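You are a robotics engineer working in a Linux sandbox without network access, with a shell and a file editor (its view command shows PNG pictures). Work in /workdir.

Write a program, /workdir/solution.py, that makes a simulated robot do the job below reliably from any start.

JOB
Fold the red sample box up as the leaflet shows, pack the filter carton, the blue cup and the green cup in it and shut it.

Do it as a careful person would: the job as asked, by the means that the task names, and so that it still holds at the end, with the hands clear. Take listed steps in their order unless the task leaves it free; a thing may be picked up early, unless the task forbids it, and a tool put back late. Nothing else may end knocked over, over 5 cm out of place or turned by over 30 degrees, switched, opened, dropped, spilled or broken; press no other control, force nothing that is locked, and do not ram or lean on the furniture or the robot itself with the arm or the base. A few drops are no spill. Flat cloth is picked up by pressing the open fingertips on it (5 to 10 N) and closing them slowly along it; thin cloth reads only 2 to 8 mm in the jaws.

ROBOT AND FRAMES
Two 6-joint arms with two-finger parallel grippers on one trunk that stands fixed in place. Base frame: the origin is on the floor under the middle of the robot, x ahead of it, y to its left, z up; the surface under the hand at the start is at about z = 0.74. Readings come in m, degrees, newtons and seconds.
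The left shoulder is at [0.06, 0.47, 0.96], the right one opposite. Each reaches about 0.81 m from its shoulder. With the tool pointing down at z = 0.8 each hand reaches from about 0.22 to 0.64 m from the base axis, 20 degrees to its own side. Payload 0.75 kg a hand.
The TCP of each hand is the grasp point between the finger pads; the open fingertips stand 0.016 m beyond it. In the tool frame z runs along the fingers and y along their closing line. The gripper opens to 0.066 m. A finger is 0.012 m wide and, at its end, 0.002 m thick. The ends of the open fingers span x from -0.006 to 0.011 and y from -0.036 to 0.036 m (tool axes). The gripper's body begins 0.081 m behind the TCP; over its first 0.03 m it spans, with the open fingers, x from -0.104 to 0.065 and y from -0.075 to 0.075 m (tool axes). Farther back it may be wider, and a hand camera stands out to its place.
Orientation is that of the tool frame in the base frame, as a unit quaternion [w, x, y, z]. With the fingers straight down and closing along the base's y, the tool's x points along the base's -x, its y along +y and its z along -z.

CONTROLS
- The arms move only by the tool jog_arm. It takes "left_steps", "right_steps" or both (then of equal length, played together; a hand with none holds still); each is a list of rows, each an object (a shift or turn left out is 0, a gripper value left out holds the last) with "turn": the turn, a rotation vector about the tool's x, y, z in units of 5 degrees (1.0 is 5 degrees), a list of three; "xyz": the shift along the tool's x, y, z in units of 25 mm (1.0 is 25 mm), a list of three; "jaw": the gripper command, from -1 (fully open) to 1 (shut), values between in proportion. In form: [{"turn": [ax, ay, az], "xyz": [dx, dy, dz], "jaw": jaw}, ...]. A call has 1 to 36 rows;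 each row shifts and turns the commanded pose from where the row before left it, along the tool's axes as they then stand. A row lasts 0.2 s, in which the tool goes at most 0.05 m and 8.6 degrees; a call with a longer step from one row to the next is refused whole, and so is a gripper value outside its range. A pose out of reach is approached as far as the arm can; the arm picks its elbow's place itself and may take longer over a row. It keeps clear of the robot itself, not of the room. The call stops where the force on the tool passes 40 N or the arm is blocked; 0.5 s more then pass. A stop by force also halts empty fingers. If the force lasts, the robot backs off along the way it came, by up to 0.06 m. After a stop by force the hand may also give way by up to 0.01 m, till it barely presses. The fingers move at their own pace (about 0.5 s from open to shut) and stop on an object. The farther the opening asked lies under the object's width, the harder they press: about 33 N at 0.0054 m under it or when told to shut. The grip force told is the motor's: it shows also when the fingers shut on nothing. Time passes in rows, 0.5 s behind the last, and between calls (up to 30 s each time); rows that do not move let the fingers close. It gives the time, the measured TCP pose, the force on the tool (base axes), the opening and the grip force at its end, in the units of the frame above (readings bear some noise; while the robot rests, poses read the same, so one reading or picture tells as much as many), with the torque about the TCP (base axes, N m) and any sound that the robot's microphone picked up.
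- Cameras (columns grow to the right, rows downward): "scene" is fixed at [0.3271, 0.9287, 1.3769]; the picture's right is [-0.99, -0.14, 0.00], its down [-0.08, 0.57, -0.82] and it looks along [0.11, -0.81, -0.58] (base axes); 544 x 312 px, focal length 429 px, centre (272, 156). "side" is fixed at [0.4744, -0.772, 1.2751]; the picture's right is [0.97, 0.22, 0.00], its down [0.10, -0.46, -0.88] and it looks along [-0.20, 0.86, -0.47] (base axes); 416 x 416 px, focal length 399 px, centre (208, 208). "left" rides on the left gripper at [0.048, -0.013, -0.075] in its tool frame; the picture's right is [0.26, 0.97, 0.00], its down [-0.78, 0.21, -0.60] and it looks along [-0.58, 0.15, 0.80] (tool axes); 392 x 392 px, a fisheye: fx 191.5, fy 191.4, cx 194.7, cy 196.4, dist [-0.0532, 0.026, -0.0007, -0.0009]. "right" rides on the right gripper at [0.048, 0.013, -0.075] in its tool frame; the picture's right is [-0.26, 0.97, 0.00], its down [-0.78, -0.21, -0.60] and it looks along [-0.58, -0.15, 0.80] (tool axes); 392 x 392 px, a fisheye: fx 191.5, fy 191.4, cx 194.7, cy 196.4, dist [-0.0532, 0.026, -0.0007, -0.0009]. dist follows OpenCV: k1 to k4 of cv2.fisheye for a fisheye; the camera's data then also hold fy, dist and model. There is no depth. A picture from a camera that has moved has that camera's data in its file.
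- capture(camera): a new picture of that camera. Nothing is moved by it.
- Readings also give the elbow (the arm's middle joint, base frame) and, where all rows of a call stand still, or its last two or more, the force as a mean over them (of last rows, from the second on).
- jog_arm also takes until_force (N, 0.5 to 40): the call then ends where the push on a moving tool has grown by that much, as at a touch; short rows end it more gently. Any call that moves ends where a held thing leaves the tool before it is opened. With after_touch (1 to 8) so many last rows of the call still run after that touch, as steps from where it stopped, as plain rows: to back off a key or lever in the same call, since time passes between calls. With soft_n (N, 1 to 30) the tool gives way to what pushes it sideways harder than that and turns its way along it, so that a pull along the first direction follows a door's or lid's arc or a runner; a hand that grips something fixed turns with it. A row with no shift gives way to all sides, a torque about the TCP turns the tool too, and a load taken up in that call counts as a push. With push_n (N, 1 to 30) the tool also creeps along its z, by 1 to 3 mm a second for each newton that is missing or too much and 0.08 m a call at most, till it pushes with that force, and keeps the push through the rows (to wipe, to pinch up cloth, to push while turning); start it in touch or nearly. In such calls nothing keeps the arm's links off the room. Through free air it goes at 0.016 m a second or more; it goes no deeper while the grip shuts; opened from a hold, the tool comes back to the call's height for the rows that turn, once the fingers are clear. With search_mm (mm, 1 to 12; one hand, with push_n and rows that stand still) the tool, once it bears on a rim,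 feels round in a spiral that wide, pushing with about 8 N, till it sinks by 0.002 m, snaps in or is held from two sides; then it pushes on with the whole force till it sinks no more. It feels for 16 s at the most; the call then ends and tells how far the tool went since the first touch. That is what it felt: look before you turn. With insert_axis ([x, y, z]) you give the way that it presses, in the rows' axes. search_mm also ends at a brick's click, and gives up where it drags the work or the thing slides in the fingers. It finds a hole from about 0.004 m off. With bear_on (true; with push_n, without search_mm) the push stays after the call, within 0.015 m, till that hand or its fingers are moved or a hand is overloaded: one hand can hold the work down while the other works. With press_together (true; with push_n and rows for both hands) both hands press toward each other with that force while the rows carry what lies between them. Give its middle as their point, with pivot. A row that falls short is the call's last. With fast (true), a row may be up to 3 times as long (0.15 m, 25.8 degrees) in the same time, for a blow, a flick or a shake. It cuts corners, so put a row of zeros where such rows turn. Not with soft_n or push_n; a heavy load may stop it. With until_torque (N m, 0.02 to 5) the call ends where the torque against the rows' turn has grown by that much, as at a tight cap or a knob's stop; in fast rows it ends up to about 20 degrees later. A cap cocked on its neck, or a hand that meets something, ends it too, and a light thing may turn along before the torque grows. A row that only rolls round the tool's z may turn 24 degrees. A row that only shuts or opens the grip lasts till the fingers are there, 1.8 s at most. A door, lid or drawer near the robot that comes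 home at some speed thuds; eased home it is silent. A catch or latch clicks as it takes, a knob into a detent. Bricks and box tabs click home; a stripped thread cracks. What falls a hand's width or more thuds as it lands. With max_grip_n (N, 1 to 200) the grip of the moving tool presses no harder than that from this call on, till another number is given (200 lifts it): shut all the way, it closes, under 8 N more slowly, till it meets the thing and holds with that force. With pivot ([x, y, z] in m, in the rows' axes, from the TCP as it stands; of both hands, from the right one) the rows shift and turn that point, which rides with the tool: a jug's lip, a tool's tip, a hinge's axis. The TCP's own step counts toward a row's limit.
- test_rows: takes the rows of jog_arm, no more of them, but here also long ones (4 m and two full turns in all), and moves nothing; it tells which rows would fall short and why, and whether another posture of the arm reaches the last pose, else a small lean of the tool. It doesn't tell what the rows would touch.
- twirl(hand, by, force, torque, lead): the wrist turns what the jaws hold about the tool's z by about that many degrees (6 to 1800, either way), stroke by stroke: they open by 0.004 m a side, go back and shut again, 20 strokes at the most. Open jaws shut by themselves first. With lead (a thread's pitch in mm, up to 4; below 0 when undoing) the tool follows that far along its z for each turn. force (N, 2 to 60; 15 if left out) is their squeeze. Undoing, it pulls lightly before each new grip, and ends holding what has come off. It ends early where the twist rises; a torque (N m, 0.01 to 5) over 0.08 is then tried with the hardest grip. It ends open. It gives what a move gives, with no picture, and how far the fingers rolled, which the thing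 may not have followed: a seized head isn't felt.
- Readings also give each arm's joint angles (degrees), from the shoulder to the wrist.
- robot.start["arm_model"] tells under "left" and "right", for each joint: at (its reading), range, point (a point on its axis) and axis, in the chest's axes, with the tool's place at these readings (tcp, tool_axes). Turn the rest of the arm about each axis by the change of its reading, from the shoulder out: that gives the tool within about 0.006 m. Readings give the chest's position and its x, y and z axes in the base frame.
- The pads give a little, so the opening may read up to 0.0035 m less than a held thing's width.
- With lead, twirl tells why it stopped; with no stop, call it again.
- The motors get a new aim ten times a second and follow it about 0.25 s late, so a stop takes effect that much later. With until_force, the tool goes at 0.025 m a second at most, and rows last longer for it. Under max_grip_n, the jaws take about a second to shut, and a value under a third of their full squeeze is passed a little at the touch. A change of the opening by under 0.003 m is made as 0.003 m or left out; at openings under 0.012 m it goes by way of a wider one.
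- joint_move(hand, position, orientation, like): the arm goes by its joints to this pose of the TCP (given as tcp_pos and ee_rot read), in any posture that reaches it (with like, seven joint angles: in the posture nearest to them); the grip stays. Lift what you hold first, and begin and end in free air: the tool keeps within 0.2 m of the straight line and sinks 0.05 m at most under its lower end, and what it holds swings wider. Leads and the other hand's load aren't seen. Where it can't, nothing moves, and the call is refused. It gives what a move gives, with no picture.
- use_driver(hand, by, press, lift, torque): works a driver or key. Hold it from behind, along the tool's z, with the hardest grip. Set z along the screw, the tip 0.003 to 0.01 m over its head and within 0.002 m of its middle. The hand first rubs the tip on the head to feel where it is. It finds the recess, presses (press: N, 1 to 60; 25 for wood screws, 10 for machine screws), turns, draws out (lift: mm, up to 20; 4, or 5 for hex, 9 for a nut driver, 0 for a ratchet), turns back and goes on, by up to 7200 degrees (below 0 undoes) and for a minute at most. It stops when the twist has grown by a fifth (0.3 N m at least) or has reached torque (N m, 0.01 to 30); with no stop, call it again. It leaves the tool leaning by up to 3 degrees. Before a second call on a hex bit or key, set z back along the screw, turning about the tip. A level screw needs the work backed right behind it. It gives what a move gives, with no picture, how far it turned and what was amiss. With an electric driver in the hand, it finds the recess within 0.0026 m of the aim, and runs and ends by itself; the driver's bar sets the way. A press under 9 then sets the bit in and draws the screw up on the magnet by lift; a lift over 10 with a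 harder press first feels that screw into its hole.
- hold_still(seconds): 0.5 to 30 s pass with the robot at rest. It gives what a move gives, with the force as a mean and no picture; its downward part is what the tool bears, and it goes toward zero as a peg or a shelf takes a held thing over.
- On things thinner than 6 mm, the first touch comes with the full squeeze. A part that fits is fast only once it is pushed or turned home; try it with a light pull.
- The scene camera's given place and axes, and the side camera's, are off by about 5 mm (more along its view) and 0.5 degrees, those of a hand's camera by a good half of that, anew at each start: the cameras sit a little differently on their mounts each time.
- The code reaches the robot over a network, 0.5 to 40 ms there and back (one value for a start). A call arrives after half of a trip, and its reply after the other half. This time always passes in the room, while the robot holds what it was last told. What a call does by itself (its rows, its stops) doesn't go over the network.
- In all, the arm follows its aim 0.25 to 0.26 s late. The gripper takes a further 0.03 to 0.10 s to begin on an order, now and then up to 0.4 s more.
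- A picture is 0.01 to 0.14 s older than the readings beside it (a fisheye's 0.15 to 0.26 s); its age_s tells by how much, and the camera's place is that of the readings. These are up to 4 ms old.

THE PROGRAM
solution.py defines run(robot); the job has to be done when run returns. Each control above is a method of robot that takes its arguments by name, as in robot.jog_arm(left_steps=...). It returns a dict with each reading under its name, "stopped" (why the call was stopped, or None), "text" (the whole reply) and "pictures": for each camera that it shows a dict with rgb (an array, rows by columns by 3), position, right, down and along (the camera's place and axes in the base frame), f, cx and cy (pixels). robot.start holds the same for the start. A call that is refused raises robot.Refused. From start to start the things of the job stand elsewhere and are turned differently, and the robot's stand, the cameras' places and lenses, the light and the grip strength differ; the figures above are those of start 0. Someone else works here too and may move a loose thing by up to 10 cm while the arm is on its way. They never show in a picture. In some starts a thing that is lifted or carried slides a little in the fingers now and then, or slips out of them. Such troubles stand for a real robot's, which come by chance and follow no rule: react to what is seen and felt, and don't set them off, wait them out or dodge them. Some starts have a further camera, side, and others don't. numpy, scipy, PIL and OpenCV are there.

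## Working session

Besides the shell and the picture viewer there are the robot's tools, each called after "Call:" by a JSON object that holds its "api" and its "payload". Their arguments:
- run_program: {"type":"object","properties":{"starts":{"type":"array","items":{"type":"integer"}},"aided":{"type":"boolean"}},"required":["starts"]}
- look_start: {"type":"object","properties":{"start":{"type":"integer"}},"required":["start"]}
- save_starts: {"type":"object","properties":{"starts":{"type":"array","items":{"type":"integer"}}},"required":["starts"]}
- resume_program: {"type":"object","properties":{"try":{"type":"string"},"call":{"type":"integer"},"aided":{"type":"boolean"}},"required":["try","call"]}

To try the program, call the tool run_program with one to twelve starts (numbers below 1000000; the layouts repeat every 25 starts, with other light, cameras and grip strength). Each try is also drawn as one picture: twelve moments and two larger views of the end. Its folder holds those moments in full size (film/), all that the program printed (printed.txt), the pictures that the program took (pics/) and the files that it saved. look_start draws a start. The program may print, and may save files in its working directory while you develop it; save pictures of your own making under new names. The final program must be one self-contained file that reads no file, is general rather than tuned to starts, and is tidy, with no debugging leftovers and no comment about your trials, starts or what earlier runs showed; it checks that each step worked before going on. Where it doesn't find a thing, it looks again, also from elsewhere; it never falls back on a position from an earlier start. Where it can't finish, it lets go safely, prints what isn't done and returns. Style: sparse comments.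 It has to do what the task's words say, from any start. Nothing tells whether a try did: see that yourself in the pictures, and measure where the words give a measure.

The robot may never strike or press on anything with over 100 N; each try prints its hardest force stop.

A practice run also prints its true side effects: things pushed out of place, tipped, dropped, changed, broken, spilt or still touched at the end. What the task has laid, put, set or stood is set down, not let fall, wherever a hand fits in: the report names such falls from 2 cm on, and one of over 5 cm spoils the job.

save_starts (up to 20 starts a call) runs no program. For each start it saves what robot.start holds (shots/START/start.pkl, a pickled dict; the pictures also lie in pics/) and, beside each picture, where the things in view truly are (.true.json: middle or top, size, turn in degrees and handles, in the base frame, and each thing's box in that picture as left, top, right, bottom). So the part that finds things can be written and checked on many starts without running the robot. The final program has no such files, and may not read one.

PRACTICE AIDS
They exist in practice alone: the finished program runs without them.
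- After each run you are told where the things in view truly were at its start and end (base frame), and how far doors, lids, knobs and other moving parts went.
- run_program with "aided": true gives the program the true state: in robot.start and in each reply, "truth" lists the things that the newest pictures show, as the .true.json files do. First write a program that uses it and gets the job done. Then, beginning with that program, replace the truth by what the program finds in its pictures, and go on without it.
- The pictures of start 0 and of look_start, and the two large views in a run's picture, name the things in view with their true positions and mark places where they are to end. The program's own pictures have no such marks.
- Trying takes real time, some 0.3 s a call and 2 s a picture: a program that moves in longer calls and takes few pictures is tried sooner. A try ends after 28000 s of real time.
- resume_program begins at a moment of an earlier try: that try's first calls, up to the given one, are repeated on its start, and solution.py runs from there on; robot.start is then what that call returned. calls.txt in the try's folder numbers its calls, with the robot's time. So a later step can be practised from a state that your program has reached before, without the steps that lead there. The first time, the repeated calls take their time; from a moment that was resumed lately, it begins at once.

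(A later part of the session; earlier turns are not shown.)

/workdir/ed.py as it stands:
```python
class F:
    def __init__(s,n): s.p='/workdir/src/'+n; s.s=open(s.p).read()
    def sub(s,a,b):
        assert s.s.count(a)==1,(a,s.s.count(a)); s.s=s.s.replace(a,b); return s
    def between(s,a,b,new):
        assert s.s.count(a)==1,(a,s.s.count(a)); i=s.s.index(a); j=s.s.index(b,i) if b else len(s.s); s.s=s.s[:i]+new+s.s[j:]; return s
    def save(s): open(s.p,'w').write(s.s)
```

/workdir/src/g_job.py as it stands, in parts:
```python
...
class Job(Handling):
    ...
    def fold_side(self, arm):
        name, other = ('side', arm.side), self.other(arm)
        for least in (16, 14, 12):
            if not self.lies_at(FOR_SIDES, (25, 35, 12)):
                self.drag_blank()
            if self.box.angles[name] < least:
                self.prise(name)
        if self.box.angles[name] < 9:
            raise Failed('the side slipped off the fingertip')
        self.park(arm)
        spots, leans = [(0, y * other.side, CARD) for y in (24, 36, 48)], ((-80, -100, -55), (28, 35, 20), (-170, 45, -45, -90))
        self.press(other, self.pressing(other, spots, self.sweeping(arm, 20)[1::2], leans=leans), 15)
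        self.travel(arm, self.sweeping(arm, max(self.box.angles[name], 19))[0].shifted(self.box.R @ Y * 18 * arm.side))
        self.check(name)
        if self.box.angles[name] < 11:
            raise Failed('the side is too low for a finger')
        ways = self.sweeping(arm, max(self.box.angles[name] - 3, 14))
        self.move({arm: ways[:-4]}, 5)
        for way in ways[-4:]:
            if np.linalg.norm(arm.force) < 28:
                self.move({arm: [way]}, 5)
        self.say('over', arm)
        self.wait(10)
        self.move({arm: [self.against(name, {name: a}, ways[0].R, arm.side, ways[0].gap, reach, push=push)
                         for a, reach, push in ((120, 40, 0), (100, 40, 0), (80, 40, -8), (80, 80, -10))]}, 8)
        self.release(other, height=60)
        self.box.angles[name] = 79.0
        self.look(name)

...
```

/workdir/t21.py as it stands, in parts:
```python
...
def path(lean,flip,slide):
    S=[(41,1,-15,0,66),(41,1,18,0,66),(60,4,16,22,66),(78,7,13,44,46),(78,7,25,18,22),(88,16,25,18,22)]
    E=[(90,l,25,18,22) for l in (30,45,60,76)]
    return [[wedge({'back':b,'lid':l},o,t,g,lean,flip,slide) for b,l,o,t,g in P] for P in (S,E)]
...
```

Call:
{"api": "run_program", "payload": {"starts": [40,15,28,38], "aided": true}}

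```text
start 40: the program ran to its end; ended at 730 s after 445 calls; force stops 0; side effects: none; picture: runs/092_start40/film.png
truly, at the start (base frame, m): red sample box middle [0.324, -0.195, 0.741], turned -88.0 degrees; filter carton middle [0.332, 0.134, 0.755], turned 5.0 degrees; red sample box inside top [0.325, -0.195, 0.743], turned -88.0 degrees; blue cup middle [0.357, -0.458, 0.756], turned 68.0 degrees; green cup middle [0.274, -0.422, 0.754], turned -115.0 degrees; red sample box left side middle [0.321, -0.079, 0.741], turned to 0.0 degrees (shut 90.0, open 0.0); red sample box left front ear middle [0.231, -0.081, 0.741], turned to -0.0 degrees (shut 90.0, open 0.0); red sample box left back ear middle [0.409, -0.077, 0.741], turned to 0.0 degrees (shut 90.0, open 0.0); red sample box right side middle [0.327, -0.311, 0.741], turned to 0.0 degrees (shut 90.0, open 0.0); red sample box front wall middle [0.235, -0.197, 0.741], turned to -0.0 degrees (shut 90.0, open 0.0); red sample box right front ear middle [0.237, -0.313, 0.741], turned to -0.0 degrees (shut 90.0, open 0.0); red sample box right back ear middle [0.415, -0.308, 0.741], turned to 0.0 degrees (shut 90.0, open 0.0); red sample box wall top middle [0.207, -0.198, 0.741], turned to -0.0 degrees (shut 90.0, open 0.0); red sample box inner wall middle [0.18, -0.199, 0.741], turned to -0.0 degrees (shut 90.0, open 0.0); red sample box back wall middle [0.413, -0.193, 0.741], turned to -0.0 degrees (shut 90.0, open 0.0); red sample box left lid wing middle [0.496, -0.085, 0.741], turned to 0.0 degrees (shut 90.0, open 0.0)
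truly, at the end (base frame, m): red sample box middle [0.335, -0.103, 0.742], turned -95.0 degrees; filter carton middle [0.347, 0.298, 0.755], turned 0.0 degrees; red sample box inside top [0.337, -0.103, 0.743], turned -95.0 degrees; blue cup middle [0.357, -0.458, 0.756], turned 68.0 degrees; green cup middle [0.411, -0.512, 0.754], turned -128.0 degrees; red sample box right front ear middle [0.268, -0.162, 0.768], turned to 87.0 degrees (shut 90.0, open 0.0); red sample box left back ear middle [0.403, -0.042, 0.769], turned to 86.2 degrees (shut 90.0, open 0.0); red sample box left lid wing middle [0.518, -0.013, 0.742], turned to 0.8 degrees (shut 90.0, open 0.0); red sample box right side middle [0.327, -0.196, 0.766], turned to 85.2 degrees (shut 90.0, open 0.0); red sample box front wall middle [0.246, -0.096, 0.742], turned to 0.4 degrees (shut 90.0, open 0.0); red sample box wall top middle [0.219, -0.094, 0.742], turned to -0.1 degrees (shut 90.0, open 0.0); red sample box back wall middle [0.423, -0.11, 0.742], turned to -0.3 degrees (shut 90.0, open 0.0); red sample box lid middle [0.507, -0.117, 0.741], turned to 0.2 degrees (shut 90.0, open 0.0); red sample box left front ear middle [0.278, -0.033, 0.769], turned to 86.2 degrees (shut 90.0, open 0.0); red sample box inner wall middle [0.191, -0.092, 0.742], turned to -0.1 degrees (shut 90.0, open 0.0); red sample box left side middle [0.342, -0.009, 0.766], turned to 83.4 degrees (shut 90.0, open 0.0)
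truly, parts that move: red sample box left side turns from 90 (shut) to 0 (open) degrees: 0 at the start, 0 to 139.8 on the way, 83.4 at the end; red sample box left front ear turns from 90 (shut) to 0 (open) degrees: -0 at the start, -10.9 to 145.2 on the way, 86.2 at the end; red sample box left back ear turns from 90 (shut) to 0 (open) degrees: 0 at the start, -10.9 to 145.2 on the way, 86.2 at the end; red sample box right side turns from 90 (shut) to 0 (open) degrees: 0 at the start, 0 to 142.5 on the way, 85.2 at the end; red sample box front wall turns from 90 (shut) to 0 (open) degrees: -0 at the start, -0 to 0.6 on the way, 0.4 at the end; red sample box right front ear turns from 90 (shut) to 0 (open) degrees: -0 at the start, -17.7 to 146.2 on the way, 87 at the end; red sample box right back ear turns from 90 (shut) to 0 (open) degrees: 0 at the start, -17.6 to 145.5 on the way, 86.3 at the end; red sample box wall top turns from 90 (shut) to 0 (open) degrees: -0 at the start, -0.1 to -0 on the way, -0.1 at the end

start 15: the program ran to its end; ended at 714 s after 455 calls; force stops 0; side effects: none; picture: runs/092_start15/film.png
truly, at the start (base frame, m): red sample box middle [0.324, -0.195, 0.741], turned -88.0 degrees; filter carton middle [0.332, 0.134, 0.755], turned 5.0 degrees; red sample box inside top [0.325, -0.195, 0.743], turned -88.0 degrees; blue cup middle [0.357, -0.458, 0.756], turned 68.0 degrees; green cup middle [0.274, -0.422, 0.754], turned -115.0 degrees; red sample box left side middle [0.321, -0.079, 0.741], turned to 0.0 degrees (shut 90.0, open 0.0); red sample box left front ear middle [0.231, -0.081, 0.741], turned to -0.0 degrees (shut 90.0, open 0.0); red sample box left back ear middle [0.409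, -0.077, 0.741], turned to 0.0 degrees (shut 90.0, open 0.0); red sample box front wall middle [0.235, -0.197, 0.741], turned to -0.0 degrees (shut 90.0, open 0.0); red sample box wall top middle [0.207, -0.198, 0.741], turned to -0.0 degrees (shut 90.0, open 0.0); red sample box inner wall middle [0.18, -0.199, 0.741], turned to -0.0 degrees (shut 90.0, open 0.0); red sample box back wall middle [0.413, -0.193, 0.741], turned to -0.0 degrees (shut 90.0, open 0.0); red sample box left lid wing middle [0.496, -0.085, 0.741], turned to 0.0 degrees (shut 90.0, open 0.0); red sample box right side middle [0.327, -0.311, 0.741], turned to 0.0 degrees (shut 90.0, open 0.0); red sample box right back ear middle [0.415, -0.308, 0.741], turned to 0.0 degrees (shut 90.0, open 0.0); red sample box right front ear middle [0.237, -0.313, 0.741], turned to -0.0 degrees (shut 90.0, open 0.0)
truly, at the end (base frame, m): red sample box middle [0.333, -0.104, 0.742], turned -95.0 degrees; filter carton middle [0.347, 0.298, 0.755], turned 0.0 degrees; red sample box inside top [0.335, -0.104, 0.743], turned -95.0 degrees; blue cup middle [0.357, -0.458, 0.756], turned 68.0 degrees; green cup middle [0.415, -0.512, 0.754], turned -113.0 degrees; red sample box right front ear middle [0.265, -0.163, 0.769], turned to 86.3 degrees (shut 90.0, open 0.0); red sample box left back ear middle [0.401, -0.042, 0.769], turned to 86.5 degrees (shut 90.0, open 0.0); red sample box right side middle [0.325, -0.197, 0.766], turned to 84.5 degrees (shut 90.0, open 0.0); red sample box left lid wing middle [0.516, -0.014, 0.742], turned to 0.8 degrees (shut 90.0, open 0.0); red sample box front wall middle [0.245, -0.097, 0.742], turned to 0.4 degrees (shut 90.0, open 0.0); red sample box back wall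 middle [0.422, -0.111, 0.742], turned to -0.4 degrees (shut 90.0, open 0.0); red sample box lid middle [0.505, -0.118, 0.741], turned to 0.3 degrees (shut 90.0, open 0.0); red sample box wall top middle [0.217, -0.094, 0.742], turned to -0.1 degrees (shut 90.0, open 0.0); red sample box right back ear middle [0.39, -0.175, 0.769], turned to 86.8 degrees (shut 90.0, open 0.0); red sample box inner wall middle [0.19, -0.092, 0.742], turned to -0.1 degrees (shut 90.0, open 0.0); red sample box left side middle [0.341, -0.01, 0.766], turned to 83.0 degrees (shut 90.0, open 0.0)
truly, parts that move: red sample box left side turns from 90 (shut) to 0 (open) degrees: 0 at the start, -0.1 to 139.2 on the way, 83 at the end; red sample box left front ear turns from 90 (shut) to 0 (open) degrees: -0 at the start, -9.7 to 145.2 on the way, 86.1 at the end; red sample box left back ear turns from 90 (shut) to 0 (open) degrees: 0 at the start, -9.6 to 145.7 on the way, 86.5 at the end; red sample box front wall turns from 90 (shut) to 0 (open) degrees: -0 at the start, -0 to 0.5 on the way, 0.4 at the end; red sample box wall top turns from 90 (shut) to 0 (open) degrees: -0 at the start, -0.1 to -0 on the way, -0.1 at the end; red sample box inner wall turns from 90 (shut) to 0 (open) degrees: -0 at the start, -0.1 to -0 on the way, -0.1 at the end; red sample box back wall turns from 90 (shut) to 0 (open) degrees: -0 at the start, -1.3 to 0.2 on the way, -0.4 at the end; red sample box left lid wing turns from 90 (shut) to 0 (open) degrees: 0 at the start, 0 to 0.8 on the way, 0.8 at the end

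start 28: the program ran to its end; ended at 726 s after 461 calls; force stops 0; side effects: none; picture: runs/092_start28/film.png
truly, at the start (base frame, m): red sample box middle [0.283, -0.197, 0.741], turned -82.0 degrees; filter carton middle [0.348, 0.09, 0.755], turned 166.0 degrees; red sample box inside top [0.285, -0.197, 0.743], turned -82.0 degrees; blue cup middle [0.477, -0.387, 0.756], turned -154.0 degrees; green cup middle [0.372, -0.392, 0.754], turned -140.0 degrees; red sample box left side middle [0.266, -0.082, 0.741], turned to 0.0 degrees (shut 90.0, open 0.0); red sample box left back ear middle [0.354, -0.069, 0.741], turned to 0.0 degrees (shut 90.0, open 0.0); red sample box left front ear middle [0.177, -0.096, 0.741], turned to -0.0 degrees (shut 90.0, open 0.0); red sample box back wall middle [0.371, -0.184, 0.741], turned to -0.0 degrees (shut 90.0, open 0.0); red sample box left lid wing middle [0.441, -0.067, 0.741], turned to 0.0 degrees (shut 90.0, open 0.0); red sample box front wall middle [0.196, -0.21, 0.741], turned to -0.0 degrees (shut 90.0, open 0.0); red sample box wall top middle [0.168, -0.214, 0.741], turned to -0.0 degrees (shut 90.0, open 0.0); red sample box lid middle [0.454, -0.172, 0.741], turned to -0.0 degrees (shut 90.0, open 0.0); red sample box right back ear middle [0.388, -0.299, 0.741], turned to 0.0 degrees (shut 90.0, open 0.0); red sample box right side middle [0.301, -0.312, 0.741], turned to 0.0 degrees (shut 90.0, open 0.0); red sample box inner wall middle [0.141, -0.218, 0.741], turned to -0.0 degrees (shut 90.0, open 0.0)
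truly, at the end (base frame, m): red sample box middle [0.33, -0.107, 0.742], turned -91.0 degrees; filter carton middle [0.344, 0.299, 0.755], turned -179.0 degrees; red sample box inside top [0.332, -0.107, 0.743], turned -91.0 degrees; blue cup middle [0.415, -0.512, 0.756], turned -166.0 degrees; green cup middle [0.323, -0.491, 0.754], turned -155.0 degrees; red sample box right front ear middle [0.267, -0.171, 0.769], turned to 86.5 degrees (shut 90.0, open 0.0); red sample box left back ear middle [0.394, -0.041, 0.769], turned to 85.8 degrees (shut 90.0, open 0.0); red sample box left lid wing middle [0.507, -0.005, 0.742], turned to 0.8 degrees (shut 90.0, open 0.0); red sample box right side middle [0.329, -0.201, 0.766], turned to 84.1 degrees (shut 90.0, open 0.0); red sample box front wall middle [0.242, -0.106, 0.742], turned to 0.5 degrees (shut 90.0, open 0.0); red sample box wall top middle [0.214, -0.105, 0.742], turned to -0.0 degrees (shut 90.0, open 0.0); red sample box back wall middle [0.419, -0.109, 0.742], turned to -0.1 degrees (shut 90.0, open 0.0); red sample box lid middle [0.503, -0.11, 0.742], turned to 0.1 degrees (shut 90.0, open 0.0); red sample box left front ear middle [0.269, -0.041, 0.769], turned to 87.0 degrees (shut 90.0, open 0.0); red sample box inner wall middle [0.186, -0.105, 0.742], turned to -0.0 degrees (shut 90.0, open 0.0); red sample box right back ear middle [0.392, -0.175, 0.769], turned to 86.5 degrees (shut 90.0, open 0.0)
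truly, parts that move: red sample box left side turns from 90 (shut) to 0 (open) degrees: 0 at the start, 0 to 140.4 on the way, 83.8 at the end; red sample box left back ear turns from 90 (shut) to 0 (open) degrees: 0 at the start, -12.2 to 144.4 on the way, 85.8 at the end; red sample box left front ear turns from 90 (shut) to 0 (open) degrees: -0 at the start, -12.3 to 146.4 on the way, 87 at the end; red sample box back wall turns from 90 (shut) to 0 (open) degrees: -0 at the start, -2.8 to 0.1 on the way, -0.1 at the end; red sample box left lid wing turns from 90 (shut) to 0 (open) degrees: 0 at the start, 0 to 0.8 on the way, 0.8 at the end; red sample box front wall turns from 90 (shut) to 0 (open) degrees: -0 at the start, -0 to 0.8 on the way, 0.5 at the end; red sample box wall top turns from 90 (shut) to 0 (open) degrees: -0 at the start, -0 to -0 on the way, -0 at the end; red sample box lid turns from 90 (shut) to 0 (open) degrees: -0 at the start, -0.1 to 2.1 on the way, 0.1 at the end

start 38: the program ran to its end; ended at 738 s after 465 calls; force stops 0; side effects: none; picture: runs/092_start38/film.png
truly, at the start (base frame, m): red sample box middle [0.293, -0.046, 0.741], turned -93.0 degrees; filter carton middle [0.366, 0.231, 0.755], turned -150.0 degrees; red sample box inside top [0.295, -0.046, 0.743], turned -93.0 degrees; blue cup middle [0.408, -0.249, 0.756], turned -79.0 degrees; green cup middle [0.336, -0.307, 0.754], turned 94.0 degrees; red sample box right back ear middle [0.375, -0.167, 0.741], turned to 0.0 degrees (shut 90.0, open 0.0); red sample box left side middle [0.3, 0.07, 0.741], turned to 0.0 degrees (shut 90.0, open 0.0); red sample box right lid wing middle [0.462, -0.161, 0.741], turned to 0.0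 degrees (shut 90.0, open 0.0); red sample box left front ear middle [0.21, 0.075, 0.741], turned to -0.0 degrees (shut 90.0, open 0.0); red sample box left back ear middle [0.388, 0.065, 0.741], turned to 0.0 degrees (shut 90.0, open 0.0); red sample box front wall middle [0.204, -0.041, 0.741], turned to -0.0 degrees (shut 90.0, open 0.0); red sample box right side middle [0.286, -0.162, 0.741], turned to 0.0 degrees (shut 90.0, open 0.0); red sample box back wall middle [0.382, -0.051, 0.741], turned to -0.0 degrees (shut 90.0, open 0.0); red sample box wall top middle [0.177, -0.039, 0.741], turned to -0.0 degrees (shut 90.0, open 0.0); red sample box inner wall middle [0.149, -0.037, 0.741], turned to -0.0 degrees (shut 90.0, open 0.0); red sample box left lid wing middle [0.474, 0.049, 0.741], turned to 0.0 degrees (shut 90.0, open 0.0)
truly, at the end (base frame, m): red sample box middle [0.326, -0.104, 0.742], turned -90.0 degrees; filter carton middle [0.338, 0.304, 0.755], turned -180.0 degrees; red sample box inside top [0.328, -0.104, 0.743], turned -90.0 degrees; blue cup middle [0.412, -0.508, 0.756], turned -109.0 degrees; green cup middle [0.325, -0.488, 0.754], turned 62.0 degrees; red sample box right front ear middle [0.264, -0.168, 0.768], turned to 86.7 degrees (shut 90.0, open 0.0); red sample box left back ear middle [0.388, -0.037, 0.769], turned to 86.6 degrees (shut 90.0, open 0.0); red sample box left lid wing middle [0.501, 0.002, 0.742], turned to 0.7 degrees (shut 90.0, open 0.0); red sample box right side middle [0.326, -0.197, 0.766], turned to 85.9 degrees (shut 90.0, open 0.0); red sample box front wall middle [0.237, -0.104, 0.742], turned to 0.3 degrees (shut 90.0, open 0.0); red sample box wall top middle [0.209, -0.104, 0.742], turned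 to -0.1 degrees (shut 90.0, open 0.0); red sample box back wall middle [0.415, -0.103, 0.742], turned to -0.5 degrees (shut 90.0, open 0.0); red sample box lid middle [0.498, -0.103, 0.741], turned to 0.3 degrees (shut 90.0, open 0.0); red sample box left front ear middle [0.263, -0.039, 0.769], turned to 86.5 degrees (shut 90.0, open 0.0); red sample box inner wall middle [0.182, -0.104, 0.742], turned to -0.1 degrees (shut 90.0, open 0.0); red sample box left side middle [0.325, -0.01, 0.766], turned to 84.5 degrees (shut 90.0, open 0.0)
truly, parts that move: red sample box right back ear turns from 90 (shut) to 0 (open) degrees: 0 at the start, -20.7 to 145.7 on the way, 86.6 at the end; red sample box left side turns from 90 (shut) to 0 (open) degrees: 0 at the start, 0 to 141.5 on the way, 84.5 at the end; red sample box right lid wing turns from 90 (shut) to 0 (open) degrees: 0 at the start, 0 to 0.4 on the way, 0.4 at the end; red sample box left front ear turns from 90 (shut) to 0 (open) degrees: -0 at the start, -14.5 to 145.7 on the way, 86.5 at the end; red sample box left back ear turns from 90 (shut) to 0 (open) degrees: 0 at the start, -14.5 to 146 on the way, 86.6 at the end; red sample box front wall turns from 90 (shut) to 0 (open) degrees: -0 at the start, -0 to 0.6 on the way, 0.3 at the end; red sample box right side turns from 90 (shut) to 0 (open) degrees: 0 at the start, 0 to 143.6 on the way, 85.9 at the end; red sample box back wall turns from 90 (shut) to 0 (open) degrees: -0 at the start, -1.9 to 0.3 on the way, -0.5 at the end
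```

```bash
cd /workdir; ./P 092; for d in runs/092_start*; do echo "$(basename $d): $(for s in 6 7 8 9; do ./S $(basename $d) $s '^choice|TROUBLE|look slide|look fold_ear' | sed -E 's/choice //; s/eft//; s/ight//; s/.*look slide.*/SLIDE/; s/.*look fold_ear.*\] /=> /; s/r \[\(.*\] /h/; s/l \[\(.*\] /h/' | cut -c1-40| tr '\n' ' '; echo -n '| '; done)"; done
```

```text
art15 S4 18 19w51 26 25 14w49(1) 12w44(3) 14w44(5) 12w44(8) 13w44(12) 10w44(17) 7w44(26) => sL=8(10)
art15 S4 20 21w50 24 26 12w46(12) 13w46(12) 13w46(14) 12w45(17) 12w45(22) 11w45(26) 5w45(36) 6w40(52) => sL=29(28)
art15 S5 23 22w50 25 24 21w50(1) 20w50(2) 22w49(4) 21w49(7) 20w48(11) 20w45(16) 18w45(25) => sR=8(9)
art15 S5 23 21w49 24 24 23w49(10) 22w49(11) 22w49(13) 20w48(16) 22w48(21) 21w45(26) 18w45(34) 14w45(50) => sR=24(26)
art28 S4 15 15w50 22 22 12w46(1) 10w46(2) 10w46(4) 10w46(7) 8w46(11) 7w46(16) 6w46(25) => sL=6(8)
art28 S4 17 19w51 24 24 11w50(9) 10w46(10) 11w46(12) 10w46(15) 10w46(19) 9w46(24) 6w45(34) 5w42(50) => sL=21(26)
art28 S5 21 21w52 28 30 26w52(1) 24w52(2) 24w52(4) 23w51(8) 22w51(12) 21w51(18) 18w46(24) => sR=7(9)
art28 S5 22 21w49 28 28 24w49(10) 25w49(11) 25w49(13) 24w49(16) 24w49(21) 21w46(26) 16w45(34) 15w45(50) => sR=28(27)
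art38 S4 17 17w51 24 23 11w46(2) 11w43(2) 12w43(4) 10w43(7) 10w43(11) 9w43(16) 2w22(4) => sL=4(4)
art38 S4 15 16w50 22 24 11w46(6) 12w42(8) 11w42(10) 10w42(13) 11w42(17) 8w42(22) 7w40(31) => sL=10(14)
art38 S4 18 18w49 24 23 11w44(16) 12w44(17) 10w44(19) 10w44(22) 11w43(26) 10w43(31) 6w43(40) 7w35(59) => sL=24(28)
art38 S5 23 22w52 26 27 24w51(1) 22w51(2) 23w51(4) 22w51(7) 20w51(12) 21w45(15) 18w45(24) => sR=8(9)
art38 S5 24 21w49 28 28 23w48(10) 21w48(11) 23w48(13) 24w48(16) 22w46(20) 20w46(25) 19w45(35) 15w45(50) => sR=26(26)
art40 S4 16 17w51 24 24 12w44(2) 11w44(3) 10w44(4) 10w44(7) 11w44(11) 10w44(16) 6w42(24) => sL=4(5)
art40 S4 17 17w51 24 24 11w49(6) 12w46(7) 9w46(10) 10w46(12) 11w46(16) 8w46(21) 7w41(32) => sL=11(14)
art40 S4 20 21w48 27 27 12w44(16) 12w44(17) 11w44(19) 12w44(22) 11w43(26) 10w43(31) 7w43(40) 6w36(59) => sL=24(28)
art40 S5 24 19w50 22 22 21w49(1) 19w49(2) 20w49(4) 19w49(7) 18w48(12) 19w46(16) 16w46(25) => sR=7(9)
art40 S5 26 24w49 24 23 22w48(10) 22w48(12) 20w47(14) 18w46(16) 18w46(21) 18w45(26) 15w45(35) 13w44(50) => sR=24(27)

092_start15: SLIDE l [105,-1] 5.0 h25 => sL=82(83) beL=86(87) | l [105,1] 13.0 h28 => sL=83(83) feL=87(86) | r [90,1] 29 h3.7 => sR=84(84) beR=87(87) | r [105,-1] 4.1 h12.9 => sR=85(84) feR=86(86) | 
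092_start28: SLIDE l [105,-1] 8.5 h25 => sL=83(84) beL=86(86) | l [90,1] 11.0 h28 => sL=86(84) feL=89(87) | r [90,1] 29 h5.8 => sR=82(84) beR=86(87) | r [90,-1] 9.3 h15.6 => sR=85(84) feR=88(86) | 
092_start38: SLIDE l [105,-1] 8.8 h25 => sL=83(84) beL=86(87) feR=0(-8) beR=0( | l [90,1] 8.9 h28 => sL=85(85) feL=86(87) feR=0(-8) beR=0( | r [90,1] 29 h6.2 => sR=83(86) feR=0(-8) beR=86(87) | r [90,-1] 8.0 h16.8 => sR=85(86) feR=86(87) | 
092_start40: SLIDE l [105,-1] 4.0 h25 => sL=82(83) beL=86(86) | l [105,1] 14.7 h28 => sL=84(84) feL=87(86) | r [90,1] 29 h3.3 => sR=87(85) beR=84(86) | r [90,-1] 5.4 h12.6 => sR=89(85) feR=85(87) | 
```

```bash
cd /workdir; cat > /tmp/e.py <<'EOF'
import sys; sys.path.insert(0,'/workdir')
from ed import F
f = F('g_job.py')
f.sub("for least in (16, 14, 12):", "for least in (16, 14, 14, 12):")
f.save()
EOF
python3 /tmp/e.py; ./go 21
```

```text
(no output)
```

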